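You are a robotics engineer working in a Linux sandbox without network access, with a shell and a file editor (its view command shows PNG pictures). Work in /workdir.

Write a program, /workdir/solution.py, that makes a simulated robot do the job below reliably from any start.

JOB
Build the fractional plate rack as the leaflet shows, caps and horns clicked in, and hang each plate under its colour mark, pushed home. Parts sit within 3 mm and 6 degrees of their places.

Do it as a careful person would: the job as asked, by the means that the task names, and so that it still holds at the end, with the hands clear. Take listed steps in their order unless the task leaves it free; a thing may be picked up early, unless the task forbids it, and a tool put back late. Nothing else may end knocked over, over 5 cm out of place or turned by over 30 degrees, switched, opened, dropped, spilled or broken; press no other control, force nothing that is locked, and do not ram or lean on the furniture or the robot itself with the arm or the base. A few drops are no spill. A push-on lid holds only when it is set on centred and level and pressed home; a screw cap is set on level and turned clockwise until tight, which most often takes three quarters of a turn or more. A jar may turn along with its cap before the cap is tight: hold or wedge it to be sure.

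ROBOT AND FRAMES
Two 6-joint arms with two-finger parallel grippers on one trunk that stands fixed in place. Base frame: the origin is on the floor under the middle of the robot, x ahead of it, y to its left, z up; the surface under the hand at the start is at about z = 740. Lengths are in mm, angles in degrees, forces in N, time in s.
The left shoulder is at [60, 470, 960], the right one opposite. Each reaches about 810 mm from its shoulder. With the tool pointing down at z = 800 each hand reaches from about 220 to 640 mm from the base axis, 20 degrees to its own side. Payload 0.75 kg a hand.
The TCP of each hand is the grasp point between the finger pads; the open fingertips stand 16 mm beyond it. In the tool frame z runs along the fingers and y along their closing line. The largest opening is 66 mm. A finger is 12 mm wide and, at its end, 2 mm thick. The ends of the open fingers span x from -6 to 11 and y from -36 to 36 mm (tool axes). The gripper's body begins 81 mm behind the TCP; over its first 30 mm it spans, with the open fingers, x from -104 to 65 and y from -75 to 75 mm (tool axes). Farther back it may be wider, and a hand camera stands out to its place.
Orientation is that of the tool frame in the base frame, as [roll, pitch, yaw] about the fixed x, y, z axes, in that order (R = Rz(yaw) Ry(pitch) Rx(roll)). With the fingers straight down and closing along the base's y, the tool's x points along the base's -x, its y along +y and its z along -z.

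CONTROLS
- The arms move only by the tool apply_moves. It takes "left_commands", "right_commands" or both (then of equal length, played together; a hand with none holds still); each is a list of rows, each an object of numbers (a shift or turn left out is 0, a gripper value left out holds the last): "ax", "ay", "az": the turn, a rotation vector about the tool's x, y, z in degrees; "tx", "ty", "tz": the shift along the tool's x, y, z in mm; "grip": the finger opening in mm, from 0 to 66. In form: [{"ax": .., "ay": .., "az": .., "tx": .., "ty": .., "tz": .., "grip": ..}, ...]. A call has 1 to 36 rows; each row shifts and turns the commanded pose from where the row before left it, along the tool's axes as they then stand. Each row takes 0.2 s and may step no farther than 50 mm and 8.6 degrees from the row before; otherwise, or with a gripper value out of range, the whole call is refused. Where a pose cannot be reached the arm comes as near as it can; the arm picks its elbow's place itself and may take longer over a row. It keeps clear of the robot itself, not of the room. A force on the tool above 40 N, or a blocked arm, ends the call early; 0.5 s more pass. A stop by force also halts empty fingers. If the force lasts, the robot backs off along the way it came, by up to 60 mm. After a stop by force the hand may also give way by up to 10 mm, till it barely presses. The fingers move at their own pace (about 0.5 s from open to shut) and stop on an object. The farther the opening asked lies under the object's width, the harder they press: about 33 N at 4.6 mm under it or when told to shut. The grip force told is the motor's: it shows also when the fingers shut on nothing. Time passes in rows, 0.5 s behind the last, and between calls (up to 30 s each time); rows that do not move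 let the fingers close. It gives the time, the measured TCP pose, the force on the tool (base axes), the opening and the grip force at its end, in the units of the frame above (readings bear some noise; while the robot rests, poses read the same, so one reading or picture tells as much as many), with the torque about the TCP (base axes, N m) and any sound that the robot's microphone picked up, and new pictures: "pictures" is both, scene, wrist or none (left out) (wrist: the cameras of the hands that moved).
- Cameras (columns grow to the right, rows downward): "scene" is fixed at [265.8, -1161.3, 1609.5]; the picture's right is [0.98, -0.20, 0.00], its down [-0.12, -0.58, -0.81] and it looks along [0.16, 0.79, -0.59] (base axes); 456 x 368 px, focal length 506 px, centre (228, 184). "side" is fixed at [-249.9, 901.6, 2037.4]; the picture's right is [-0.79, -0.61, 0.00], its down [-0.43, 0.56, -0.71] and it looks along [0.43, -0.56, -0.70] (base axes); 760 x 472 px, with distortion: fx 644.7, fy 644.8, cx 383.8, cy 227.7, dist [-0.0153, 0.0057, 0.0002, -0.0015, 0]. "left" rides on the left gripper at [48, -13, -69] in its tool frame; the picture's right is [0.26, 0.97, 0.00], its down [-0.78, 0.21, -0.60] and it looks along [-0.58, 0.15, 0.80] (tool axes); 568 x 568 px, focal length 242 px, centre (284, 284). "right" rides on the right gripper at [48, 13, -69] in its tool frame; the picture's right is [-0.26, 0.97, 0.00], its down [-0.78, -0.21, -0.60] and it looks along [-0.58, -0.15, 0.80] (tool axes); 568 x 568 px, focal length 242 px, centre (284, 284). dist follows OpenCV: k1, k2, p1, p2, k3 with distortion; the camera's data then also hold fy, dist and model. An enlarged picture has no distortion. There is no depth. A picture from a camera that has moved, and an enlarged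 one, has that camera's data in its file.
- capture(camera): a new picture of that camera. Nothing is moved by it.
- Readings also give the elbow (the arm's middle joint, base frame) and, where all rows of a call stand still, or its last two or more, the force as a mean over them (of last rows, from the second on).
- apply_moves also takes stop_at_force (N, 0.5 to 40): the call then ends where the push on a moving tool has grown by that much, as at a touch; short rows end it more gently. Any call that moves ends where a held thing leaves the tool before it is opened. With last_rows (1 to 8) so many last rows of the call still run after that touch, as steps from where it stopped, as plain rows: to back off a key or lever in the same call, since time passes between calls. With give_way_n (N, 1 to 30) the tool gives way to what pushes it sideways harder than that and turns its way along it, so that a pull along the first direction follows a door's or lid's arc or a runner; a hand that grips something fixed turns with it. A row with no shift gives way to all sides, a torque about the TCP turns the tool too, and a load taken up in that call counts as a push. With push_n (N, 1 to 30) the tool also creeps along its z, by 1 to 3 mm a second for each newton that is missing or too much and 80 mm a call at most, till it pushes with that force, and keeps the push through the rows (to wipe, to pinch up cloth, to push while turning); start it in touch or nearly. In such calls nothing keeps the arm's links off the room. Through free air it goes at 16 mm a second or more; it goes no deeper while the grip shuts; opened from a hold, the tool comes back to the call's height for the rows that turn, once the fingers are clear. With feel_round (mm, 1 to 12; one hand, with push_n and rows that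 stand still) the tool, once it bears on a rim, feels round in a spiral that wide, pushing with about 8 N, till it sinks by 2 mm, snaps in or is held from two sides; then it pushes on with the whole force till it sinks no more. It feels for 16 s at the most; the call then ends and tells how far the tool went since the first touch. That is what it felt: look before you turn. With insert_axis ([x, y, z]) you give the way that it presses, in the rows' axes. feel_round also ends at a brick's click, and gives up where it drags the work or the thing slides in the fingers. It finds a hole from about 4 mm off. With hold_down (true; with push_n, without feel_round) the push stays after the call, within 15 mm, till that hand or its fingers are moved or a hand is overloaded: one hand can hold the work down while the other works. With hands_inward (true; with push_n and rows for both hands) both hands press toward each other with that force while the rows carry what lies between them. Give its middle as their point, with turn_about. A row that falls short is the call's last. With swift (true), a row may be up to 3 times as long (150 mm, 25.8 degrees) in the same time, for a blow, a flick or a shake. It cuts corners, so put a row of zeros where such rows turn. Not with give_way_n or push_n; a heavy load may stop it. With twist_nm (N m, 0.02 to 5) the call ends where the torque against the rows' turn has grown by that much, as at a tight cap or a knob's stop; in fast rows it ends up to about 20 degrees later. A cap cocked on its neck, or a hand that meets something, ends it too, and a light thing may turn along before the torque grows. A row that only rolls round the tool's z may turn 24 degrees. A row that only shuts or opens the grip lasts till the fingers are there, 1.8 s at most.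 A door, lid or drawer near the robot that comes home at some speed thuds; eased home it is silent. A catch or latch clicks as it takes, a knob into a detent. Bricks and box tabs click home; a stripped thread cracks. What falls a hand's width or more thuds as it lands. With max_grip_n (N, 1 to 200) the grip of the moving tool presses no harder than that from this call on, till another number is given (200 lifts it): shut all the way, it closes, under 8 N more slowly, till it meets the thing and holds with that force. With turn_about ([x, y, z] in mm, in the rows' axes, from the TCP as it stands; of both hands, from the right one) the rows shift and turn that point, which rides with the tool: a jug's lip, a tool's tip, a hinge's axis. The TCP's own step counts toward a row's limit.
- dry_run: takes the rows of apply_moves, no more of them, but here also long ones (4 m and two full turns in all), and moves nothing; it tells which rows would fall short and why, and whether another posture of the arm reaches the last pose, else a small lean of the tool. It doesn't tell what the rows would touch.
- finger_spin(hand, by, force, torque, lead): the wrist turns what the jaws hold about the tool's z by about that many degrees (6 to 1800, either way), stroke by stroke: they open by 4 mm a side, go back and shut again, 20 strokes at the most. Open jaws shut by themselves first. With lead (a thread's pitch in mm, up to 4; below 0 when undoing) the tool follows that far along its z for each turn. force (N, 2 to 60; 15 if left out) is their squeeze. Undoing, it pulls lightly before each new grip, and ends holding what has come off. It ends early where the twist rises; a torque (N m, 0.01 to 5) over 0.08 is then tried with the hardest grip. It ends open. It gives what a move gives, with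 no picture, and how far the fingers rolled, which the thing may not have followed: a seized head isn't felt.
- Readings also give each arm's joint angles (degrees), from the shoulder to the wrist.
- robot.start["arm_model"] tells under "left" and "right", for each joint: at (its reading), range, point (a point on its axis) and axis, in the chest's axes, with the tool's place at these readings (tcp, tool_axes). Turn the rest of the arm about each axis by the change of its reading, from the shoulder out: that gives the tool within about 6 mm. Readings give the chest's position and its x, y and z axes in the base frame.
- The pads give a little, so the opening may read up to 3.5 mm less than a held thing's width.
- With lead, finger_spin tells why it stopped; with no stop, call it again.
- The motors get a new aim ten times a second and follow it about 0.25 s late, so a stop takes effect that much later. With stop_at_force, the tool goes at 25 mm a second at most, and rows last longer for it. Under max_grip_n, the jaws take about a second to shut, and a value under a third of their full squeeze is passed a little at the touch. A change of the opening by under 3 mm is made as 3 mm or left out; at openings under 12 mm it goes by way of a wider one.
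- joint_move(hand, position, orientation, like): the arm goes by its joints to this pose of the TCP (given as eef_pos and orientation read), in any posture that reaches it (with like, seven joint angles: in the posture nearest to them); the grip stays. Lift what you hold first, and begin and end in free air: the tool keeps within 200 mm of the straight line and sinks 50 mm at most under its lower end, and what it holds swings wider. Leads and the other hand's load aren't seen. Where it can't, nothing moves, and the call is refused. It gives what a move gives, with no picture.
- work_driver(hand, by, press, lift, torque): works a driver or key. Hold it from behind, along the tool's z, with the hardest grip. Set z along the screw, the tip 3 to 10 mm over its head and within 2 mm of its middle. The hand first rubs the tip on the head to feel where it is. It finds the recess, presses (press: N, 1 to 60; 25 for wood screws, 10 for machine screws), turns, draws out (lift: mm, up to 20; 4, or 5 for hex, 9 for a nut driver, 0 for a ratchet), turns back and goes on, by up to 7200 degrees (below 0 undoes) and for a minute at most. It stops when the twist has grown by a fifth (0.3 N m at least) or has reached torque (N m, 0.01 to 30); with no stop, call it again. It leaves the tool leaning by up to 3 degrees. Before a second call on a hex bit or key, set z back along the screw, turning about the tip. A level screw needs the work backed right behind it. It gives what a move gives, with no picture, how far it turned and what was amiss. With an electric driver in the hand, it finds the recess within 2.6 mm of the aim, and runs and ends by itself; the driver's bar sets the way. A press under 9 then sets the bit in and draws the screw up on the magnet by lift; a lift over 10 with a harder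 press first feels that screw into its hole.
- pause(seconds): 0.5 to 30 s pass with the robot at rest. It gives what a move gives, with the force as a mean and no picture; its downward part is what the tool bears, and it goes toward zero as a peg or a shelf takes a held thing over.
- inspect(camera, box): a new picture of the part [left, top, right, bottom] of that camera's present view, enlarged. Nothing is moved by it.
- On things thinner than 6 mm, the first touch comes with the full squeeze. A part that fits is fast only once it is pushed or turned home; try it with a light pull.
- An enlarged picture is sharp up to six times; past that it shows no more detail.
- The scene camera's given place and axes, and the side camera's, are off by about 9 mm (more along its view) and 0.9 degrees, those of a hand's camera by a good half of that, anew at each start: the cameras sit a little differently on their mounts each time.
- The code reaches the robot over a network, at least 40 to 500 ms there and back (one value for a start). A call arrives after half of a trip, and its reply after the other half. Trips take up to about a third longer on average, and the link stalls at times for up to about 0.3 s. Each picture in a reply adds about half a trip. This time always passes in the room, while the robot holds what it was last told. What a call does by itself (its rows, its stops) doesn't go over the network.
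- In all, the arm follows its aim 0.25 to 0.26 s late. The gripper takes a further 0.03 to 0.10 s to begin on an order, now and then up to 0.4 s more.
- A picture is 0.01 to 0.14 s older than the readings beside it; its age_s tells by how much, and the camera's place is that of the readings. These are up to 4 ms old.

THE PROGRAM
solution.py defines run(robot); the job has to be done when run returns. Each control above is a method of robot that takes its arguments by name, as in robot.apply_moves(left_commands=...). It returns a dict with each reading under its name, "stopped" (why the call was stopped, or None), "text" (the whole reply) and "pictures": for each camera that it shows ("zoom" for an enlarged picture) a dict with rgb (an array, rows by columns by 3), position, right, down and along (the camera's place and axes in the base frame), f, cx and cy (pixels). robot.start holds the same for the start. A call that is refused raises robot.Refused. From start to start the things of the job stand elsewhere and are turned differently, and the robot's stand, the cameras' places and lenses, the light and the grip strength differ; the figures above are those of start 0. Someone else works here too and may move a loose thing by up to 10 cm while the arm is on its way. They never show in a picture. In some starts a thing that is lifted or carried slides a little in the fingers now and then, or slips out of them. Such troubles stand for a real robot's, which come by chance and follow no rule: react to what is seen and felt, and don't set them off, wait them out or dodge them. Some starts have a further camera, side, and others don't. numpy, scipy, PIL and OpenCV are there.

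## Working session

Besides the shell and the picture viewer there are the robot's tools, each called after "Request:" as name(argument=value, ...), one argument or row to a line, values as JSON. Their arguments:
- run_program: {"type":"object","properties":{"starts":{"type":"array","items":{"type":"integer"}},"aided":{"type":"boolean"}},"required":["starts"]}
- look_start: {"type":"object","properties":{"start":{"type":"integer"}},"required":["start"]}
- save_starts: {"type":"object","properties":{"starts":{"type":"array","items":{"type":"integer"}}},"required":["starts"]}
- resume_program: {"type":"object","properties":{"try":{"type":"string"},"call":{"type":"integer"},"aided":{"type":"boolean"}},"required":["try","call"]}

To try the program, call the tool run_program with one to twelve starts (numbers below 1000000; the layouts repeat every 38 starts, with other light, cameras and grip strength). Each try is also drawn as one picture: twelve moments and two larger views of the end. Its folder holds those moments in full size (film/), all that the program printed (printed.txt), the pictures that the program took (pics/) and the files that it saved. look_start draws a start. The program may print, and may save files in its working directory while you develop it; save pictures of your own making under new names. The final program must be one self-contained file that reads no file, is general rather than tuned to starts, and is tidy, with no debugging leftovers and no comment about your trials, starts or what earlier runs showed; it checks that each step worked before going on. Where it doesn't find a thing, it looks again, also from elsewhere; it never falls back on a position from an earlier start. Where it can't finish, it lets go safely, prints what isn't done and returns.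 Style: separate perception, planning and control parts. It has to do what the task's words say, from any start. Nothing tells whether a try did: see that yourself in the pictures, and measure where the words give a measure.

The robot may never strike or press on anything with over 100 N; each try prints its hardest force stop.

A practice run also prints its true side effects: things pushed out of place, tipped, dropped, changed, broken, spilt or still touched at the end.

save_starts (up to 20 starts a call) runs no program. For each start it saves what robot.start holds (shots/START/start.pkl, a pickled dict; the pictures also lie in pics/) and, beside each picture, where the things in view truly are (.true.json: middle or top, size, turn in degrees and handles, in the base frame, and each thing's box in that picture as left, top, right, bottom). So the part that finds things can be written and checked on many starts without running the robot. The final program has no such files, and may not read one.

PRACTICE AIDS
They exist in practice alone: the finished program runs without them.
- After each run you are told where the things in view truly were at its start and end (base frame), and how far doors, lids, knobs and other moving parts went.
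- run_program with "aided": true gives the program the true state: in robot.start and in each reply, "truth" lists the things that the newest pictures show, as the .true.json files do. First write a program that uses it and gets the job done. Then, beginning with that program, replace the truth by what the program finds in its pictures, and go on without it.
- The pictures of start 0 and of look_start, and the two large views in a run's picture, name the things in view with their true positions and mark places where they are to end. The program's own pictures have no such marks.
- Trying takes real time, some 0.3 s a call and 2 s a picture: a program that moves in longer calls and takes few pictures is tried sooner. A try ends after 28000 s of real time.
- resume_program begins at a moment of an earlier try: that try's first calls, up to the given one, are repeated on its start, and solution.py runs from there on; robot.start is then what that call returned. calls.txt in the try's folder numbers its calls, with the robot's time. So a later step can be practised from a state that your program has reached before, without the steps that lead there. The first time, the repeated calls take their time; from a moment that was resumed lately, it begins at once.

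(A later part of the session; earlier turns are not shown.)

```bash
cd /workdir && cat parts/30_perception.py parts/35_sight.py
```

```text
# ======================================================================================
# Perception: fitting the models' edges to the pictures
# ======================================================================================

OPPONENT = np.array([[0.58, 0.58, 0.58], [1.2, 0.0, -1.2], [-0.7, 1.4, -0.7]], np.float32)
PEAKS = 4


def shade(rgb):
    """Colours as brightness and two stressed hues, on a scale that ignores the light's level."""
    return np.log(np.asarray(rgb, np.float32) + 20) @ OPPONENT.T


class Lens:
    """How a camera maps points to pixels."""

    def __init__(self, data):
        self.f, self.middle = data['f'], np.array([data['cx'], data['cy']])
        self.size = np.array(data['rgb'].shape[1::-1])

    def project(self, camera, points):
        local = apply(inverse(camera), points)
        return self.middle + self.f * local[..., :2] / np.maximum(local[..., 2:], 1e-3)

    def rays(self, camera, pixels):
        flat = (np.asarray(pixels, float) - self.middle) / self.f
        return unit(np.concatenate([flat, np.ones_like(flat[..., :1])], axis=-1)) @ camera[:3, :3].T

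    def contains(self, pixels, border=3):
        return ((pixels > border) & (pixels < self.size - border)).all(-1)


class Picture(Lens):
    """One picture, free of distortion."""

    def __init__(self, data):
        super().__init__(data)
        self.rgb = np.ascontiguousarray(data['rgb'])
        if 'dist' in data:
            matrix = np.array([[self.f, 0, data['cx'] - 0.5], [0, self.f, data['cy'] - 0.5], [0, 0, 1]])
            self.rgb = cv2.undistort(self.rgb, matrix, np.array(data['dist']))
        self.shades = cv2.GaussianBlur(shade(self.rgb), (0, 0), 0.8)

    def sample(self, pixels):
        grid = (pixels - 0.5).astype(np.float32)
        return cv2.remap(self.shades, grid, None, cv2.INTER_LINEAR, borderMode=cv2.BORDER_REPLICATE)


def given_camera(data):
    axes = Rotation.from_matrix(np.c_[data['right'], data['down'], data['along']]).as_matrix()
    return pose(data['position'], axes)


class View:
    """Pictures taken from one camera pose, the hands that may be in the way, and that pose's covariance."""

    def __init__(self, camera, pictures, hands=(), doubt=None):
        self.camera, self.pictures, self.hands, self.doubt = camera, pictures, list(hands), doubt


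def cast(bodies, eye, rays):
    """The distance to the first solid along each ray, and that solid's colour."""
    distance = np.full(len(rays), np.inf)
    colour = np.tile(np.array(TABLE_COLOUR, float), (len(rays), 1))
    for body in bodies:
        local_eye, local_rays = apply(inverse(body.pose), eye), rays @ body.pose[:3, :3]
        for solid in body.solids:
            toward = solid.centre - local_eye
            span = toward @ toward - solid.radius ** 2
            near = np.nonzero(local_rays @ toward > (np.sqrt(span) if span > 0 else -np.inf))[0]
            if len(near):
                entry = solid.entry(local_eye, local_rays[near])
                first = entry < distance[near]
                distance[near[first]], colour[near[first]] = entry[first], solid.colour
    return distance, colour


class Edges:
    """The points of the bodies' edges that a picture should show."""

    def __init__(self, camera, picture, bodies, others=(), spacing=5.0):
        eye, parts = camera[:3, 3], [[np.zeros((0, n)) for n in (3, 3, 3, 3, 1)]]
        axis = picture.rays(camera, picture.size / 2)
        cone = np.arccos((picture.rays(camera, [[0, 0], picture.size, picture.size * [0, 1],
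                                                picture.size * [1, 0]]) @ axis).min())
        for index, body in enumerate(bodies):
            local_eye, axes = apply(inverse(body.pose), eye), body.pose[:3, :3]
            for solid in body.solids:
                toward = axes @ (solid.centre - local_eye)
                far = np.linalg.norm(toward)
                aside = np.arccos(np.clip(toward @ axis / far, -1, 1))
                if solid.traced and (far < solid.radius or aside < cone + np.arcsin(solid.radius / far)):
                    pitch = spacing * max(far - solid.radius / 2, 50) / picture.f
                    points, tangent, out = solid.outline(local_eye, pitch)
                    parts.append([apply(body.pose, points), tangent @ axes.T, out @ axes.T,
                                  0 * points + solid.colour, np.full((len(points), 1), index)])
        points, tangent, out, inner, owner = (np.vstack(a) for a in zip(*parts))
        self.total = len(points)
        pixels = picture.project(camera, points)
        keep = np.nonzero(picture.contains(pixels) & ((points - eye) @ camera[:3, 2] > 10))[0]
        far = np.linalg.norm(points[keep] - eye, axis=1)
        beside = points[keep] + out[keep] * (1.5 * far / picture.f)[:, None]
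        hit, outer = cast([*bodies, *others], eye, unit(beside - eye))
        seen = hit > far * (1 - 3 / picture.f) - 1.0
        keep, outer = keep[seen], outer[seen]
        step = unit(picture.project(camera, points[keep] + 0.05 * tangent[keep]) - pixels[keep])
        normal = np.c_[-step[:, 1], step[:, 0]]
        away = picture.project(camera, points[keep] + 0.05 * out[keep]) - pixels[keep]
        normal[(normal * away).sum(1) < 0] *= -1
        rim = out[keep].any(1)
        contrast = (shade(outer) - shade(inner[keep])) * rim[:, None]
        signed = np.linalg.norm(contrast, axis=1) > 0.55
        self.index, self.points, self.pixels, self.normal = keep, points[keep], pixels[keep], normal
        self.owner = owner[keep, 0].astype(int)
        self.contrast = unit(contrast) * signed[:, None]
        self.weight = np.where(signed, 1.0, np.where(rim, 0.6, 0.35))
        self.camera, self.picture = camera, picture

    def slopes(self, centre):
        """Pixels that each edge point moves along its normal per unit of twist about centre."""
        local = apply(inverse(self.camera), self.points)
        across = -(self.normal * local[:, :2]).sum(1) / local[:, 2]
        gain = (np.c_[self.normal, across] * (self.picture.f / local[:, 2:])) @ self.camera[:3, :3].T
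        return np.c_[gain, np.cross(self.points - centre, gain)]

    def search(self, reach):
        """The strongest fitting edges within reach along each normal: offsets and strengths."""
        if not len(self.points):
            return np.zeros((0, PEAKS)), np.zeros((0, PEAKS))
        steps = np.arange(-reach - 2, reach + 3.0)
        line = self.pixels[:, None] + steps[:, None] * self.normal[:, None]
        sideways = self.normal[:, None, ::-1] * [-1, 1]
        profile = sum(self.picture.sample(line + k * sideways) for k in (-2, -1, 0, 1, 2)) / 5
        change = (profile[:, 2:] - profile[:, :-2]) / 2
        slope = np.where(self.contrast.any(1)[:, None], np.einsum('nsc,nc->ns', change, self.contrast),
                         0.8 * np.linalg.norm(change, axis=2))
        before, here, after = slope[:, :-2], slope[:, 1:-1], slope[:, 2:]
        height = np.where((here >= before) & (here > after), np.maximum(here - 0.012, 0), 0)
        place = steps[2:-2] + 0.5 * (before - after) / np.minimum(before - 2 * here + after, -1e-6)
        best = np.argsort(-height, axis=1)[:, :PEAKS]
        height = np.take_along_axis(height, best, axis=1)
        return np.take_along_axis(place, best, axis=1), height / (height + 0.05)

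    def tolerance(self):
        """How far, in pixels, a true edge may lie off the model's."""
        far = np.linalg.norm(self.points - self.camera[:3, 3], axis=1)
        return np.hypot(0.7, 0.2 * self.picture.f / far)

    def agreement(self):
        """For each point, how well an edge lies on it, from 0 to 1."""
        slack = 1.5 * self.tolerance()[:, None]
        offset, strength = self.search(int(3 + slack.max(initial=0)))
        return (np.minimum(2 * strength, 1) * np.exp(-0.5 * (offset / slack) ** 2)).max(1)


class Fit:
    """The rigid motion of some bodies that lays their edges on those in the pictures."""

    PASSES, TRIALS, KEPT = 4, 500, 8
    WORTH = 0.12

    def __init__(self, views, bodies, centre, prior, others=()):
        self.views, self.bodies, self.others = views, bodies, others
        self.centre, self.prior = np.array(centre, float), np.linalg.inv(prior)
        self.twist, self.covariance = np.zeros(6), prior
        self.random = np.random.default_rng(0)
        window = prior
        for turn in range(self.PASSES):
            if not self._improve(window, turn):
                break
            window = np.linalg.inv(np.linalg.inv(0.3 * window) + np.linalg.inv(self.covariance) / 150)
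        self.motion = motion(self.twist, self.centre)
        self.pose = self.motion @ bodies[0].pose
        self._judge()

    def edges(self):
        bodies = [b.at(motion(self.twist, self.centre) @ b.pose) for b in self.bodies]
        return [Edges(view.camera, picture, bodies, [*self.others, *view.hands])
                for view in self.views for picture in view.pictures]

    def _improve(self, window, turn):
        found = []
        for edges in self.edges():
            if len(edges.points):
                slopes = edges.slopes(self.centre + self.twist[:3])
                doubt = np.percentile(np.sqrt(np.einsum('ni,ij,nj->n', slopes, window, slopes)), 75)
                found.append((2.5 * doubt + 3, edges, slopes))
        if not found:
            return False
        limit = max(45, min(reach for reach, _, _ in found))
        parts = [(slopes, *edges.search(int(min(reach, 70))), edges.weight,
                  np.hypot(edges.tolerance(), 0.06 * reach * (turn < self.PASSES - 1)))
                 for reach, edges, slopes in found if reach <= limit]
        slopes, offset, strength, weight, slack = (np.concatenate(a) for a in zip(*parts))
        strength = strength * weight[:, None]
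        if (strength[:, 0] > 0).sum() < 6:
            return False
        slopes, offset = slopes / slack[:, None], offset / slack[:, None]
        steps = np.zeros((1, 6))
        if turn < self.PASSES - 1:
            steps = np.r_[steps, self._guesses(slopes, offset, strength, window)]
        for _ in range(6):
            miss = offset - (steps @ slopes.T)[..., None]
            match = strength * np.exp(-0.25 * miss ** 2)
            pick = match.argmax(2)[..., None]
            match, miss = (np.take_along_axis(a, pick, 2)[..., 0] for a in (match, miss))
            weighted = self.WORTH * match[..., None] * slopes
            information = weighted.transpose(0, 2, 1) @ slopes + self.prior
            pull = np.einsum('hni,hn->hi', weighted, miss) - (self.twist + steps) @ self.prior
            steps = steps + np.linalg.solve(information, pull[..., None])[..., 0]
        best = self._scores(steps, slopes, offset, strength).argmax()
        self.twist = np.r_[self.twist[:3] + steps[best, :3], rotvec(rot(steps[best, 3:]) @ rot(self.twist[3:]))]
        self.covariance = np.linalg.inv(information[best])
        return True

    def _guesses(self, slopes, offset, strength, window):
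        """The best of many motions, each made to fit a few edges drawn at random."""
        odds = strength.ravel() ** 2
        drawn = self.random.choice(odds.size, (self.TRIALS, 6), p=odds / odds.sum())
        used = np.arange(6) < self.random.integers(3, 7, (self.TRIALS, 1))
        rows, goal = slopes[drawn // PEAKS] * used[..., None], offset.ravel()[drawn]
        steps = np.linalg.solve(rows.transpose(0, 2, 1) @ rows + np.linalg.inv(window),
                                np.einsum('hni,hn->hi', rows, goal)[..., None])[..., 0]
        few = slice(None, None, len(slopes) // 400 + 1)
        scores = self._scores(steps, slopes[few] / 1.5, offset[few] / 1.5, strength[few] * few.step)
        return steps[np.argsort(-scores)[:self.KEPT]]

    def _scores(self, steps, slopes, offset, strength):
        miss = (offset - (steps @ slopes.T)[..., None]).astype(np.float32)
        twists = self.twist + steps
        return (2 * self.WORTH * (strength * np.exp(-0.25 * miss ** 2)).max(2).sum(1)
                - 0.5 * np.einsum('hi,ij,hj->h', twists, self.prior, twists))

    def _judge(self):
        """`support`: the weight of the edge points in view; `quality`: the share of it that is met."""
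        edges = self.edges()
        self.support = sum(e.weight.sum() for e in edges)
        self.score = sum(e.weight @ e.agreement() for e in edges)
        self.quality = self.score / max(self.support, 1e-9)
        self.good = self.quality > 0.5 and self.support > 12


# ======================================================================================
# Perception: looking for things by their colour
# ======================================================================================

PALETTE = shade([TABLE_COLOUR, RED, GREY, BLACK, (200, 170, 40), (50, 125, 65)]
                + [RINGS[kind].colour for kind in MARKS])
TABLE_GRID = np.array([(x, y, TABLE_Z) for x in range(200, 740, 20) for y in range(-640, 560, 20)])


def likeness(view, colour):
    """For each pixel of a view's first picture, how likely it shows a thing of that colour."""
    picture = view.pictures[0]
    pixels = picture.project(view.camera, TABLE_GRID)
    table = picture.sample(pixels[picture.contains(pixels)][None])[0]
    wooden = table[:, 1] >= np.percentile(table[:, 1], 50)
    shades = picture.shades - np.median(table[wooden], axis=0) + PALETTE[0]
    odds = np.exp(-0.5 * (((shades[:, :, None] - PALETTE) / np.float32([0.7, 0.25, 0.25])) ** 2).sum(-1) ** 0.75)
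    alike = np.linalg.norm((PALETTE - shade(colour)) * [0.25, 1, 1], axis=1) < 0.3
    return odds[..., alike].sum(-1) / (odds.sum(-1) + 1e-9)


def covered(view, bodies):
    """The pixels of a view's first picture that the bodies cover."""
    picture = view.pictures[0]
    mask = np.zeros(picture.size[::-1], np.uint8)
    for body in bodies:
        for solid in body.solids:
            points = apply(body.pose, solid.corners if isinstance(solid, Hull) else solid.skin(20))
            points = points[(points - view.camera[:3, 3]) @ view.camera[:3, 2] > 5]
            if len(points) > 2:
                cv2.fillConvexPoly(mask, cv2.convexHull(picture.project(view.camera, points).astype(np.int32)), 1)
    return mask


def scan(view, colour, points, blur, known=(), surround=0.0):
    """The evidence for a colour at each of the points, above zero if it is there.

    Where known bodies cover a point, or it lies outside the picture, there is no evidence.
    """
    picture = view.pictures[0]
    free = 1.0 - cv2.dilate(covered(view, [*known, *view.hands]), np.ones((3, 3), np.uint8))
    alike = (likeness(view, colour) * free).astype(np.float32)
    width = blur * picture.f / np.linalg.norm(points.reshape(-1, 3).mean(0) - view.camera[:3, 3])
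    evidence = (cv2.GaussianBlur(alike - np.float32(0.1 * free), (0, 0), width)
                - surround * cv2.GaussianBlur(alike, (0, 0), 4 * width))
    pixels = picture.project(view.camera, points)
    column, row = np.moveaxis(np.clip(pixels, 0, picture.size - 1).astype(int), -1, 0)
    return evidence[row, column] * picture.contains(pixels, 0)


def on_table(x, y, yaw, height=0.0):
    return pose([x, y, TABLE_Z + height], rot(yaw * EZ))


def peaks(places, scores, apart, count):
    """The indices of the highest scores whose places lie apart from each other."""
    scores = np.array(scores, float)
    for _ in range(count):
        best = scores.argmax()
        yield best
        scores[np.linalg.norm(places - places[best], axis=1) < apart] = -np.inf


def kit_guesses(views):
    """The frames of the kit at which its plates and its dark parts best match the pictures."""
    _, parts = packed_kit(np.eye(4))
    samples = {RINGS[kind].colour: np.vstack([apply(p.pose, p.solids[0].skin(60)[::4]) for p in parts if p.kind == kind])
               for kind in ('orange', 'teal')}
    samples[GREY] = np.array([(x, y, BASE_TOP) for x in (-70, -25, 20) for y in range(-170, 171, 68)]
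                             + [p.position for p in parts if p.kind in ('horn', 'bumper')] * 3)
    places = np.array([(x, y, TABLE_Z) for x in range(340, 641, 10) for y in range(-400, 401, 10)])
    yaws = np.arange(-20, 21, 4) * DEG
    score = 0
    for colour, points in samples.items():
        points = places[:, None, None] + np.array([points @ rot(yaw * EZ).T for yaw in yaws])
        score += sum(scan(view, colour, points.astype(np.float32), 8).mean(-1) for view in views)
    return [on_table(*places[k, :2], yaws[score[k].argmax()]) for k in peaks(places, score.max(1), 40, 12)]


def match_kit(views, frame):
    """Refines a guess of the kit's frame; also tells how well the kit then fits the pictures."""
    level = np.eye(6)[:, [0, 1, 5]]
    for unknown in (spread([20, 20, 0], [0, 0, 4]), spread([8, 8, 0], [0, 0, 1.5])):
        fixtures, parts = packed_kit(frame)
        packed = fixtures + [part for part in parts if part.kind != 'panel']
        information, pull, fits = 1e-9 * np.eye(3), np.zeros(3), []
        for view in views:
            lever = pose_slopes(lambda twist: motion(twist, view.camera[:3, 3]) @ frame, np.zeros(6))
            doubt = lever @ view.doubt @ lever.T
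            fits.append(Fit([view], packed, frame[:3, 3], doubt + unknown))
            if fits[-1].good:
                weight = level.T @ np.linalg.inv(doubt + fits[-1].covariance)
                information, pull = information + weight @ level, pull + weight @ fits[-1].twist
        frame = moved(frame, level @ np.linalg.solve(information, pull))
    return frame, sum(fit.score for fit in fits) / max(sum(fit.support for fit in fits), 300)


# ======================================================================================
# Perception: taking pictures, and keeping the scene and the cameras' poses up to date
# ======================================================================================

def resting_poses(kind):
    """The ways in which a part can lie on the table, at the table's origin."""
    def lying(height, turn, sweep):
        return [pose(height * EZ, rot(yaw * DEG * EZ) @ rot(turn * DEG)) for yaw in range(0, sweep, 30)]

    if kind == 'cap':
        return (lying(CAP_HEIGHT - CAP_TOP, 0 * EX, 180) + lying(10.5, 90 * EX, 360)
                + lying(CAP_TOP, 180 * EX, 180) + lying(15.1, 90 * EY, 360))
    if kind == 'horn':
        return lying(HORN_RADIUS, 0 * EX, 360) + lying(HORN_LENGTH / 2, -90 * EY, 30)
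    if kind in RINGS:
        return lying(RINGS[kind].thickness / 2, 90 * EY, 30)
    return []


def panel_poses(frame):
    """The ways in which the panel can stand or lean in and about its holder, for a kit whose frame is given."""
    def standing(x, y, tilt):
        return frame @ pose([x, y, -PANEL_FACE * abs(np.sin(tilt * DEG))], rot(tilt * DEG * EY))

    return ([frame @ pose(PANEL_PACKED)] + [standing(x, y, 0) for x in range(45, 200, 22) for y in (-60, 0, 60)]
            + [standing(x, 0, tilt) for x in range(50, 170, 30) for tilt in (-55, -40, -20, 20, 40, 70)])


class Sight:
    """The cameras.  Every picture from a hand also improves the calibration of its arm."""

    def __init__(self, link, arms):
        self.link, self.arms, self.scene = link, arms, None
        self.lenses = {name: Lens(data) for name, data in link.start['pictures'].items()}
        self.fixed = {name: given_camera(data) for name, data in link.start['pictures'].items() if name not in arms}

    def camera(self, name):
        return self.fixed[name] if name in self.fixed else self.arms[name].tool @ self.arms[name].eye

    def _picture(self, name, around):
        """A new picture; enlarged around some points if these are given."""
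        if around is None:
            data = self.link.call('capture', camera=name)['pictures'][name]
        else:
            lens = self.lenses[name]
            pixels = np.clip(lens.project(self.camera(name), around), 0, lens.size)
            half = np.clip(np.ptp(pixels, axis=0).max() / 2, lens.size.min() / 12, lens.size.min() / 2)
            middle = np.clip((pixels.min(0) + pixels.max(0)) / 2, half, lens.size - half)
            box = [int(v) for v in (*(middle - half), *(middle + half))]
            data = self.link.call('inspect', camera=name, box=box)['pictures']['zoom']
        if name in self.arms:
            self.arms[name].q = backward(name, given_camera(data) @ inverse(self.arms[name].mount))
        return Picture(data)

    def _view(self, name, pictures):
        camera, arm = self.camera(name), self.arms.get(name)
        doubt = arm.calibration.doubt(arm.q, arm.eye) if arm else spread([6, 6, 10], 0.7, camera[:3, :3])
        return View(camera, pictures, [arm.hand for arm in self.arms.values()], doubt)

    def _take_bearings(self, name, view, unsure=()):
        """Corrects a camera's pose by the landmarks that it sees; false if they do not fit."""
        landmarks = [body for body in self.scene.landmarks() if body not in unsure]
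        fit = Fit([view], landmarks, view.camera[:3, 3], view.doubt, self.scene.bodies(*landmarks))
        if fit.good and name in self.arms:
            self.arms[name].recalibrate(inverse(fit.motion) @ view.camera, fit.covariance)
        elif fit.good:
            self.fixed[name] = inverse(fit.motion) @ view.camera
        return fit.good or fit.support < 40

    def look(self, name, around=None, unsure=()):
        """A new view; no bearings are taken from the bodies whose places are unsure."""
        pictures = [self._picture(name, around)]
        if name in self.arms and not self._take_bearings(name, self._view(name, pictures), unsure):
            self.arms[name].calibration.distrust()
            self._take_bearings(name, self._view(name, pictures), unsure)
        return self._view(name, pictures)

    def follow_rack(self):
        """Finds out whether the rack has slid on the table, and where to."""
        rack = self.scene.rack()
        views = [self.look(name, unsure=rack) for name in self.arms]
        fit = Fit(views, rack, self.scene.base.position, spread([8, 8, 0.01], [0.01, 0.01, 2.5]),
                  self.scene.bodies(*rack))
        ends = apply(self.scene.base.pose, [[0, s * POST_Y, 0] for s in SIDES])
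        if fit.good and abs(apply(fit.motion, ends) - ends).max() > 1.0:
            for body in rack:
                body.pose = fit.motion @ body.pose
        return fit.good

    def find_eye(self, arm):
        """Finds where a hand's camera truly sits, from its own fingers."""
        pictures = [self._picture(arm.side, None), self._picture(arm.side, apply(arm.tool, cube(TIP - 10 * EZ, 40)))]
        fingers = Body('hand', hand_solids(arm.opening), np.eye(4))
        fit = Fit([View(arm.mount, pictures)], [fingers], arm.mount[:3, 3], spread(4, 0.25))
        if fit.good:
            arm.eye = inverse(fit.motion) @ arm.mount
        return fit.good

    def find_kit(self):
        """Finds the kit anywhere on the table; false if it is not in view."""
        views = {name: self._view(name, [self._picture(name, None)]) for name in self.lenses}
        for guess in kit_guesses(list(views.values())):
            frame, quality = match_kit(list(views.values()), guess)
            if quality > 0.55:
                self.scene = Scene(frame)
                for name, view in views.items():
                    self._take_bearings(name, view)
                return True
        return False

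    def fit(self, part, views, prior, centre=None):
        return Fit(views, [part], part.position if centre is None else centre, prior, self.scene.bodies(part))

    def measure(self, part, views, prior, centre=None):
        """Updates a part's pose; false if it is not about where it was thought to be."""
        fit = self.fit(part, views, prior, centre)
        if fit.good:
            part.pose = fit.pose
        return fit.good

    def locate(self, part, guesses, views, prior):
        """Updates a part's pose from the best of some guesses at it; false if none of them fits."""
        others = self.scene.bodies(part)
        fits = [Fit(views, [part.at(guess)], guess[:3, 3], prior, others) for guess in guesses]
        fit = max(fits, key=lambda fit: (fit.good, fit.score - 0.5 * fit.support))
        if fit.good:
            part.pose = fit.pose
        return fit.good

    def overview(self):
        return {name: self.look(name) for name in self.lenses}

    def search(self, part, views):
        """Looks all over the table for a part, by its colour and then closely; false if it is not found."""
        if part.kind == 'panel':
            return self.locate(part, panel_poses(self.scene.frame), list(views.values()), spread([8, 20, 1], [0.5, 5, 4]))
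        solid = part.solids[0]
        places = np.array([(x, y, TABLE_Z + 10) for x in range(170, 780, 4) for y in range(-720, 600, 4)], np.float32)
        evidence = np.array([scan(view, solid.colour, places, 0.4 * solid.radius, self.scene.bodies(part), surround=2.0)
                             for view in views.values()])
        for k in peaks(places, evidence.sum(0), 2 * solid.radius, 4):
            names = [list(views)[index] for index in np.argsort(-evidence[:, k])[:2]]
            close = [self.look(name, cube(places[k], 2 * solid.radius + 75)) for name in names]
            guesses = [on_table(*places[k, :2], 0) @ rest for rest in resting_poses(part.kind)]
            if self.locate(part, guesses, close, spread([8, 8, 1], [1, 1, 15])):
                return True
        return False
```

```bash
cd /workdir && cat parts/40_arm.py dev/debug.py dev/build.py; cat dev/lg
```

```text
# ======================================================================================
# The arms' model: kinematics, the errors of the readings, and the joints' play
# ======================================================================================

SHOULDERS = {'left': np.array([60.0, 470.0, 960.0]), 'right': np.array([60.0, -470.0, 960.0])}
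UPPER_ARM, FOREARM, WRIST_TO_TCP, ELBOW_OFFSET = 305.94, 300.0, 200.0, np.arctan2(60, 300)
FLANGE = rot([0, -np.pi / 2, 0]) @ np.diag([-1.0, 1.0, -1.0])


def elbow_of(side, q):
    return SHOULDERS[side] + UPPER_ARM * rot(EZ * q[0]) @ rot(EY * (q[1] + ELBOW_OFFSET)) @ EZ


def forward(side, q):
    """The tool's pose for six joint angles."""
    forearm = rot(EZ * q[0]) @ rot(EY * (q[1] + q[2] - np.pi / 2))
    axes = forearm @ rot(EX * q[3]) @ rot(EY * q[4]) @ rot(EX * q[5]) @ FLANGE
    return pose(elbow_of(side, q) + FOREARM * forearm[:, 0] + WRIST_TO_TCP * axes[:, 2], axes)


def backward(side, tool):
    """The joint angles for a pose of the tool, with the elbow up; None if it is out of reach."""
    wrist = tool[:3, 3] - WRIST_TO_TCP * tool[:3, 2] - SHOULDERS[side]
    cosine = (wrist @ wrist - UPPER_ARM ** 2 - FOREARM ** 2) / (2 * UPPER_ARM * FOREARM)
    if abs(cosine) > 1:
        return None
    waist, bend = np.arctan2(wrist[1], wrist[0]), np.arccos(cosine)
    rise = (np.arctan2(np.hypot(*wrist[:2]), wrist[2])
            - np.arctan2(FOREARM * np.sin(bend), UPPER_ARM + FOREARM * cosine))
    hand = (rot(EZ * waist) @ rot(EY * (rise + bend - np.pi / 2))).T @ tool[:3, :3] @ FLANGE.T
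    return np.array([waist, rise - ELBOW_OFFSET, bend + ELBOW_OFFSET, np.arctan2(hand[1, 0], -hand[2, 0]),
                     np.arccos(np.clip(hand[0, 0], -1, 1)), np.arctan2(hand[0, 1], hand[0, 2])])


def sampled(corners, step=3 * DEG):
    return np.vstack([np.linspace(a, b, int(abs(b - a).max() / step) + 2) for a, b in zip(corners, corners[1:])])


class Calibration:
    """Where the tool truly is for given joint readings, as learnt from what its camera sees."""

    JOINTS, STAND, TOOL, PASSING = (slice(k, k + 6) for k in (0, 6, 12, 18))
    PASSING_SIGMA = sigmas(0.6, 0.15)

    def __init__(self, side):
        self.side = side
        self.errors = Belief(np.zeros(24), np.r_[np.array([1.2, 1.2, 1.2, 3, 3, 3]) * DEG, sigmas(7, 0.6),
                                                 sigmas(1.5, 0.3), self.PASSING_SIGMA])

    def _frames(self, errors):
        return (motion(errors[self.STAND], SHOULDERS[self.side]),
                motion(errors[self.TOOL] + errors[self.PASSING], np.zeros(3)))

    def tool(self, q, errors=None):
        errors = self.errors.mean if errors is None else errors
        stand, tip = self._frames(errors)
        return stand @ forward(self.side, q + errors[self.JOINTS]) @ tip

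    def joints(self, tool):
        stand, tip = self._frames(self.errors.mean)
        q = backward(self.side, inverse(stand) @ tool @ inverse(tip))
        return None if q is None else q - self.errors.mean[self.JOINTS]

    def _slopes(self, q, eye):
        return pose_slopes(lambda errors: self.tool(q, errors) @ eye, self.errors.mean)

    def doubt(self, q, eye):
        """The covariance of the camera's pose."""
        slopes = self._slopes(q, eye)
        return slopes @ self.errors.covariance @ slopes.T

    def learn(self, q, eye, camera, covariance):
        """Takes in the camera's pose and covariance from a fit that had `doubt` as its prior."""
        slopes, before = self._slopes(q, eye), self.doubt(q, eye)
        gain = self.errors.covariance @ slopes.T @ np.linalg.inv(before)
        for _ in range(3):
            self.errors.mean = self.errors.mean + gain @ difference(camera, self.tool(q) @ eye)
        self.errors.covariance = self.errors.covariance - gain @ (before - covariance) @ gain.T

    def distrust(self):
        self.errors.covariance[self.PASSING, self.PASSING] += np.diag(sigmas(2.5, 0.7) ** 2)

    def travelled(self, turn):
        self.errors.fade(self.PASSING, np.exp(-turn / (25 * DEG)), self.PASSING_SIGMA)


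class Drive:
    """Turns wanted joint angles and forces into rows.

    A joint comes to rest at its command plus its sag, less its play in the direction of its last
    move, less what it yields to a load.  Sag, play and any drift of the commanded pose are learnt
    from the readings.  A load is a point in the tool's frame and the force that the tool exerts there.
    """

    SAG, PLAY, AIM = (slice(k, k + 6) for k in (0, 6, 12))
    SAG_SIGMA, JITTER, LEAST_MOVE = np.full(6, 0.35 * DEG), 0.06 * DEG, 0.15 * DEG
    TREMOR, DRIFT = spread(0.55, 0.15), spread(0.3, 0.03)
    STIFFNESS = 1000 * np.array([75.0, 220.0, 250.0, 70.0, 115.0, 60.0])
    LONGEST_ROW, WIDEST_ROW = 48.0, 8.3 * DEG

    def __init__(self, side, q):
        self.side, self.lead, self.weight = side, np.zeros(6), None
        self.state = Belief(np.r_[np.zeros(6), np.array([0.37, 0.76, 0.5, 0.22, 0.22, 0.37]) * DEG, np.zeros(6)],
                            np.r_[self.SAG_SIGMA, np.array([4, 10, 6, 3, 3, 4]) * 0.01 * DEG, np.zeros(6)])
        self.restart(q, 4.0)

    def _yielded(self, q, load):
        if load is None:
            return np.zeros(6)
        point, force = load
        wrench = np.r_[force, np.cross(forward(self.side, q)[:3, :3] @ point, force)]
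        return wrench @ pose_slopes(partial(forward, self.side), q) / self.STIFFNESS

    def _play(self, q):
        """The shoulder's play grows with the reach, and the tool's tremor shakes some of each joint's away."""
        to_joints = np.linalg.inv(pose_slopes(partial(forward, self.side), q))
        reach = UPPER_ARM * np.sin(q[1] + ELBOW_OFFSET) + FOREARM * np.sin(q[1] + q[2])
        play = self.state.mean[self.PLAY] * [1, 0.3 + reach / 640, 1, 1, 1, 1]
        return np.maximum(play - 0.5 * np.sqrt(np.diag(to_joints @ self.TREMOR @ to_joints.T)), 0.02 * DEG)

    def _toward(self, q):
        """The rows that take the commanded pose to where it brings the joints to some angles."""
        command = q + self.lead * self._play(q) - self.state.mean[self.SAG] + self._yielded(q, self.weight)
        start, way, rows = self.aim, difference(forward(self.side, command), self.aim), []
        count = int(max(np.linalg.norm(way[:3]) / self.LONGEST_ROW, np.linalg.norm(way[3:]) / self.WIDEST_ROW)) + 1
        for k in range(1, count + 1):
            aim = moved(start, way * k / count)
            step, self.aim = inverse(self.aim) @ aim, aim
            rows.append(dict(zip(('tx', 'ty', 'tz', 'ax', 'ay', 'az'), np.r_[step[:3, 3], rotvec(step) / DEG].tolist())))
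        return rows

    def moving(self, path):
        """The rows that take the joints along a path that begins where they are."""
        rows = []
        for before, q in zip(path, path[1:]):
            self.lead = np.clip(self.lead + 2 * (q - before) / self.LEAST_MOVE, -1, 1)
            self.state.fade(self.SAG, np.exp(-abs(q - before)[1:5].sum() / (120 * DEG)), self.SAG_SIGMA)
            rows += self._toward(q)
        return rows

    def pressing(self, q, point, force):
        """The fewest rows that have the tool, held up where it is, exert a force."""
        before, after, rows = self.pressed, self._yielded(q, (point, force)), []
        way = difference(forward(self.side, q + after), forward(self.side, q + before))
        for yielded in np.linspace(before, after, int(np.linalg.norm(way[:3]) / 40) + 2)[1:]:
            self.lead = np.clip(yielded / self.LEAST_MOVE, -1, 1)
            rows += self._toward(q + yielded)
        self.pressed = after
        return rows

    def learn(self, q):
        """Takes in where the joints came to rest with nothing in their way."""
        commanded = backward(self.side, self.aim)
        if commanded is None:
            return
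        play, to_joints = self._play(q), np.linalg.inv(pose_slopes(partial(forward, self.side), commanded))
        gap = commanded + self.state.mean[self.SAG] - self._yielded(q, self.weight) - q
        driven = abs(self.lead) == 1
        self.lead = np.where(driven, self.lead, np.clip(gap / play, -1, 1))
        astray = np.linalg.norm(forward(self.side, q + gap - self.lead * play)[:3, 3] - forward(self.side, q)[:3, 3])
        self.state.covariance[self.AIM, self.AIM] += self.DRIFT + (astray > 20) * spread(astray, astray / 10)
        self.state.observe(np.c_[np.eye(6), -np.diag(self.lead), to_joints], self.lead * play - gap,
                           to_joints @ self.TREMOR @ to_joints.T + np.diag(np.where(driven, 1, 5) * self.JITTER) ** 2)
        self.aim = moved(self.aim, self.state.mean[self.AIM])
        self.state.mean[self.AIM] = 0

    def restart(self, q, doubt):
        """Takes the commanded pose to be the measured one, within some millimetres."""
        self.aim, self.pressed = forward(self.side, q), np.zeros(6)
        self.state.fade(self.AIM, 0.0, sigmas(doubt, doubt / 10))

    def bear(self, weight):
        self.weight = weight
        self.state.covariance[self.SAG, self.SAG] += np.diag((self.SAG_SIGMA / 2) ** 2)

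# ---------------- development only ----------------
import pickle, base64, sys, io, time, traceback, types
np.set_printoptions(precision=1, suppress=True, linewidth=250)
class D: dump=True; fits=[]; calls=0; n=0; t=0; worker=None; truth=[]; robot=None; stop=None; state=None; save=True
_out=open('log.txt','a');_print=print
def print(*a): _print(*a,file=_out,flush=True)
def log(*a): print(f'[{D.calls} {D.t:.0f}s]',*a)
def dd(x): return np.asarray(x)*[1,1,1,57.3,57.3,57.3]
class Spy:
    class Refused(Exception): pass
    def __init__(s,r): s.r=r;s.start=r.start
    def __getattr__(s,n):
        if n.startswith('__') or n=='r': raise AttributeError(n)
        f=getattr(s.r,n)
        def g(**k):
            rep=f(**k);D.calls+=1;D.t=rep.get('time_s',D.t)
            if rep.get('truth'): D.truth=rep['truth']
            if n=='apply_moves':
                extra=[l for l in rep['text'].split('\n') if not l.startswith(('left_','right_','chest','time_s','right joints','left joints','truth','stops so far'))]
                if extra: log('   TEXT',' | '.join(extra)[:400])
            return rep
        return g
    def __getstate__(s): return {}
def kit(p):
    return inverse(D.worker.scene.fixtures[1].pose)@p
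def truth_of(part):
    if not D.truth or D.worker.scene is None: return ''
    y0=min((-120,-70,-20,30),key=lambda y:abs(y-D.worker.scene.fixtures[1].pose[1,3]));c=apply(kit(part.pose),[0,0,50] if part.kind=='panel' else [0,0,-3.5] if part.kind=='cap' else [0,0,0])
    L=[t for t in D.truth if part.kind in t['name']]
    if not L: return ''
    t=min(L,key=lambda t:np.linalg.norm(np.array(t['centre'])-[490,y0,740]-c));return f"err {c-(np.array(t['centre'])-[490,y0,740])} yaw {t.get('yaw')} tilt {t.get('tilt')}"
def shot(fit,name):
    if not D.save: return
    ims=[]
    for e in fit.edges():
        im=np.ascontiguousarray((255*(e.picture.rgb[:,:,::-1]/255.)**.75).astype(np.uint8))
        for p,k in zip(e.pixels,e.agreement()): cv2.circle(im,(int((p[0]-.5)*16),int((p[1]-.5)*16)),14,(0,255,0) if k>.4 else (0,0,255),-1,cv2.LINE_AA,4)
        if im.shape[0]==im.shape[1]: im=im[::-1,::-1]
        ims.append(cv2.resize(im,(im.shape[1]*568//im.shape[0],568)))
    cv2.imwrite(f'd{D.calls:03d}_{name}.jpg',np.hstack(ims))
def wrap(cls,name,after=None,before=None):
    f=getattr(cls,name)
    def g(s,*a,**k):
        b=before(s,*a,**k) if before else None
        r=f(s,*a,**k)
        if after: after(s,r,b,*a,**k)
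        return r
    setattr(cls,name,g)
_fi=Fit.__init__
def _init(s,*a,**k): _fi(s,*a,**k);s.bodies=[b.at(b.pose) for b in s.bodies];D.fit=s;D.fits=D.fits[-40:]+[s]
Fit.__init__=_init
def a_bear(s,r,b,name,view,*a):
    f=D.fit;log(f'   bear {name} q{f.quality:.2f}/{f.support:.0f} {dd(f.twist)}'+('' if r else ' BAD'))
    if not r: shot(f,'bear')
wrap(Sight,'_take_bearings',a_bear)
def a_meas(s,r,b,part,views,*a,**k):
    f=D.fit;P=kit(f.pose);log(f'   meas {part.kind} q{f.quality:.2f}/{f.support:.0f} d{dd(f.twist)} sd{np.sqrt(np.diag(f.covariance))[:3]} at {P[:3,3]} r{rotvec(P)/DEG}',truth_of(part),'' if r else 'BAD');shot(f,part.kind)
    arm=D.worker.holder(part)
    if arm and part.kind in RINGS: log('   tip radii',np.linalg.norm(apply(inverse(part.pose)@arm.tool,np.array(FINGER[:2]))[:,1:],axis=1))
    if D.dump: pickle.dump((part,views,a,k,s.scene,D.truth),open(f'view{D.calls:03d}.pkl','wb'))
    if D.save and not r: pickle.dump((part,views,a,k,s.scene),open(f'bad{D.calls:03d}.pkl','wb'))
wrap(Sight,'measure',a_meas)
def a_loc(s,r,b,part,guesses,views,*a,**k):
    fits=D.fits[-len(guesses):];D.fit=max(fits,key=lambda fit:(fit.good,fit.score-.5*fit.support))
    log('   guesses',*[f'{f.score-.5*f.support:.0f}@{kit(f.pose)[0,3]:.1f},{kit(f.pose)[2,3]:.0f}' for f in fits[:9]]);a_meas(s,r,b,part,views,*a,**k)
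wrap(Sight,'locate',a_loc)
wrap(Sight,'find_eye',lambda s,r,b,arm:log('eye',arm.side,round(D.fit.quality,2),dd(D.fit.twist)))
wrap(Sight,'find_kit',lambda s,r,b:log('kit',r and (s.scene.base.pose[:3,3],rotvec(s.scene.base.pose)/DEG)))
def all_truth(kind):
    y0=min((-120,-70,-20,30),key=lambda y:abs(y-D.worker.scene.frame[1,3]))
    return [((np.array(t['centre'])-[490,y0,740]).astype(int).tolist(),t.get('yaw'),t.get('tilt')) for t in D.truth if kind in t['name']]
def b_search(s,part,views):
    log('search for',part.kind,all_truth(part.kind))
    if D.calls>30: pickle.dump((part,views,s.scene,D.truth),open(f'search{D.calls:03d}.pkl','wb'))
wrap(Sight,'search',lambda s,r,b,part,*a,**k:log('search',part.kind,r),b_search)
def a_follow(s,r,b,*legs,pace=1,grip=None,touching=False):
    path=legs[-1]
    e=difference(s.tool,s.calibration.tool(path[-1]));log(f'  {s.side[0]} {"touch" if touching else "move"} {np.linalg.norm(s.tool[:3,3]-b):.0f} err {dd(e)} dq{((s.q-path[-1])/DEG*100).round().astype(int)} F{s.force} g{s.opening}')
wrap(Arm,'follow',a_follow,lambda s,*a,**k:s.tool[:3,3])
wrap(Arm,'grip',lambda s,r,b,o:log(f'  {s.side[0]} grip {o} -> {s.opening} {s.reply[s.side+"_grasp_force"]}N'))
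_call=Arm._call
def call(s,rows,**k):
    T=s.tool;r=_call(s,rows,**k)
    if D.push is not None: log(f'  {s.side[0]} push {D.push:.0f} moved {dd(difference(s.tool,T))} F{s.force} g{s.opening}');D.push=None
    return r
Arm._call=call;D.push=None
wrap(Arm,'exert',None,lambda s,p,*f:setattr(D,'push',np.linalg.norm(f,axis=1).max()))
def show_plan(what,t):
    if t.arm: log(f' {what} {t.cost:.1f} {t.arm.side} w{t.grasp.width}',*[f'q{(t.arm.calibration.joints(T)/DEG).round().astype(int)} z{T[:3,2]}' for T in t.tools])
    else: log(what,'none')
wrap(Worker,'grasp',None,lambda s,part,plan:show_plan('grasp '+part.kind,plan))
wrap(Worker,'carry',None,lambda s,plan,place:show_plan('carry',plan))
wrap(Worker,'_touch',None,lambda s,r,w:log(' touch plan',r[0].side,apply(kit(r[1]),TIP),r[1][:3,2],r[1][:3,0],'q',(r[0].calibration.joints(r[1])/DEG).round().astype(int)))
def a_rack(s,r,b):
    P=kit(s.scene.base.pose);log(f' rack q{D.fit.quality:.2f}/{D.fit.support:.0f} d{dd(D.fit.twist)} at',P[:3,3],rotvec(P)/DEG,'' if r else 'BAD');shot(D.fit,'rack')
wrap(Sight,'follow_rack',a_rack)
class Stop(BaseException): pass
def b_do(s,step):
    k=s.steps.index(step);log('=== STEP',k,step.name)
    s.worker.link.start=None
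    for a in s.worker.arms.values(): a.reply=None
    pickle.dump((D.calls,k,s),open(f'state{k:02d}.pkl','wb'))
    if D.stop is not None and k>=D.stop: raise Stop
wrap(Job,'do',None,b_do)
def _gs(s): return {k:v for k,v in s.__dict__.items() if k!='shades'}
Picture.__getstate__=_gs
_wi=Worker.__init__
def wi(s,r): D.worker=s;_wi(s,r)
Worker.__init__=wi
_mod=types.ModuleType('core');_mod.__dict__.update({k:v for k,v in globals().items() if not k.startswith('__')});sys.modules['core']=_mod
for _k,_v in list(globals().items()):
    if isinstance(_v,type) and _v.__module__==globals().get('__name__'): _v.__module__='core'
_run=run
def run(robot):
    spy=Spy(robot);Spy.Refused=robot.Refused
    try:
        if robot.start['time_s']==0: return _run(spy)
        import zlib
        state=min(D.states,key=lambda e:abs(e[0]-robot.start['time_s']));D.stop=state[2]
        D.calls,k,rack=pickle.loads(zlib.decompress(base64.b64decode(state[1])));D.worker=w=rack.worker;w.link.robot=spy
        resume(rack,k)
    except Stop: log('stopped for practice')
    except Exception as e: traceback.print_exc(file=_out);_print('CRASH',repr(e)[:150],D.calls)
    finally: log('cpu',round(time.process_time()))
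def resume(rack,k):
    for step in rack.steps[k:]: rack.do(step)
"""build.py final | dev [stop_step] [run:start:step:stop ...]"""
import sys,glob,base64,zlib,pickle
src=''.join(open(f).read() for f in sorted(glob.glob('/workdir/parts/[0-9]*.py')))
open('/workdir/core.py','w').write(src)
if sys.argv[1]!='final':
    src+=open('/workdir/dev/debug.py').read()
    if len(sys.argv)>2: src+=f'D.stop={sys.argv[2]}\n'
    states=[]
    for spec in sys.argv[3:]:
        run,start,step,stop=map(int,spec.split(':'));d=f'/workdir/runs/{run:03d}_start{start}'
        raw=open(f'{d}/state{step:02d}.pkl','rb').read()
        sys.path.insert(0,'/workdir');import core;core.Spy=type('Spy',(),{})
        call=pickle.loads(raw)[0];t=[float(l.split()[1]) for l in open(d+'/calls.txt') if l.split()[0]==str(call)][0]
        print(d[9:],'resume at call',call,t);states.append((t,base64.b64encode(zlib.compress(raw)),stop))
    src+=f'D.states={states!r}\n'
open('/workdir/solution.py','w').write(src)
#!/bin/bash
# lg run from_call to_call : compact log
d=$(ls -d /workdir/runs/$(printf %03d $1)_* | head -1); [ -n "$4" ] && d=/workdir/runs/$(printf %03d $1)_start$4
awk -v a=$2 -v b=$3 '{if(match($0,/^\[[0-9]+/)) n=substr($0,2,RLENGTH-1)+0; if(n>=a&&n<=b) print}' $d/log.txt | grep -v 'bear .*\]$' | grep -v 'TEXT stops so far' | grep -E '^(\[|core|[A-Za-z])' | grep -v '^Traceback' | sed -E 's/ +/ /g; s/\[ /[/g; s/ \]/]/g; s/ dq\[[^]]*\]//; s/\| stops so far.*//; s/ sd\[[^]]*\]//; s/^\[([0-9]+) [0-9]+s\]/\1/' | cut -c1-230
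```

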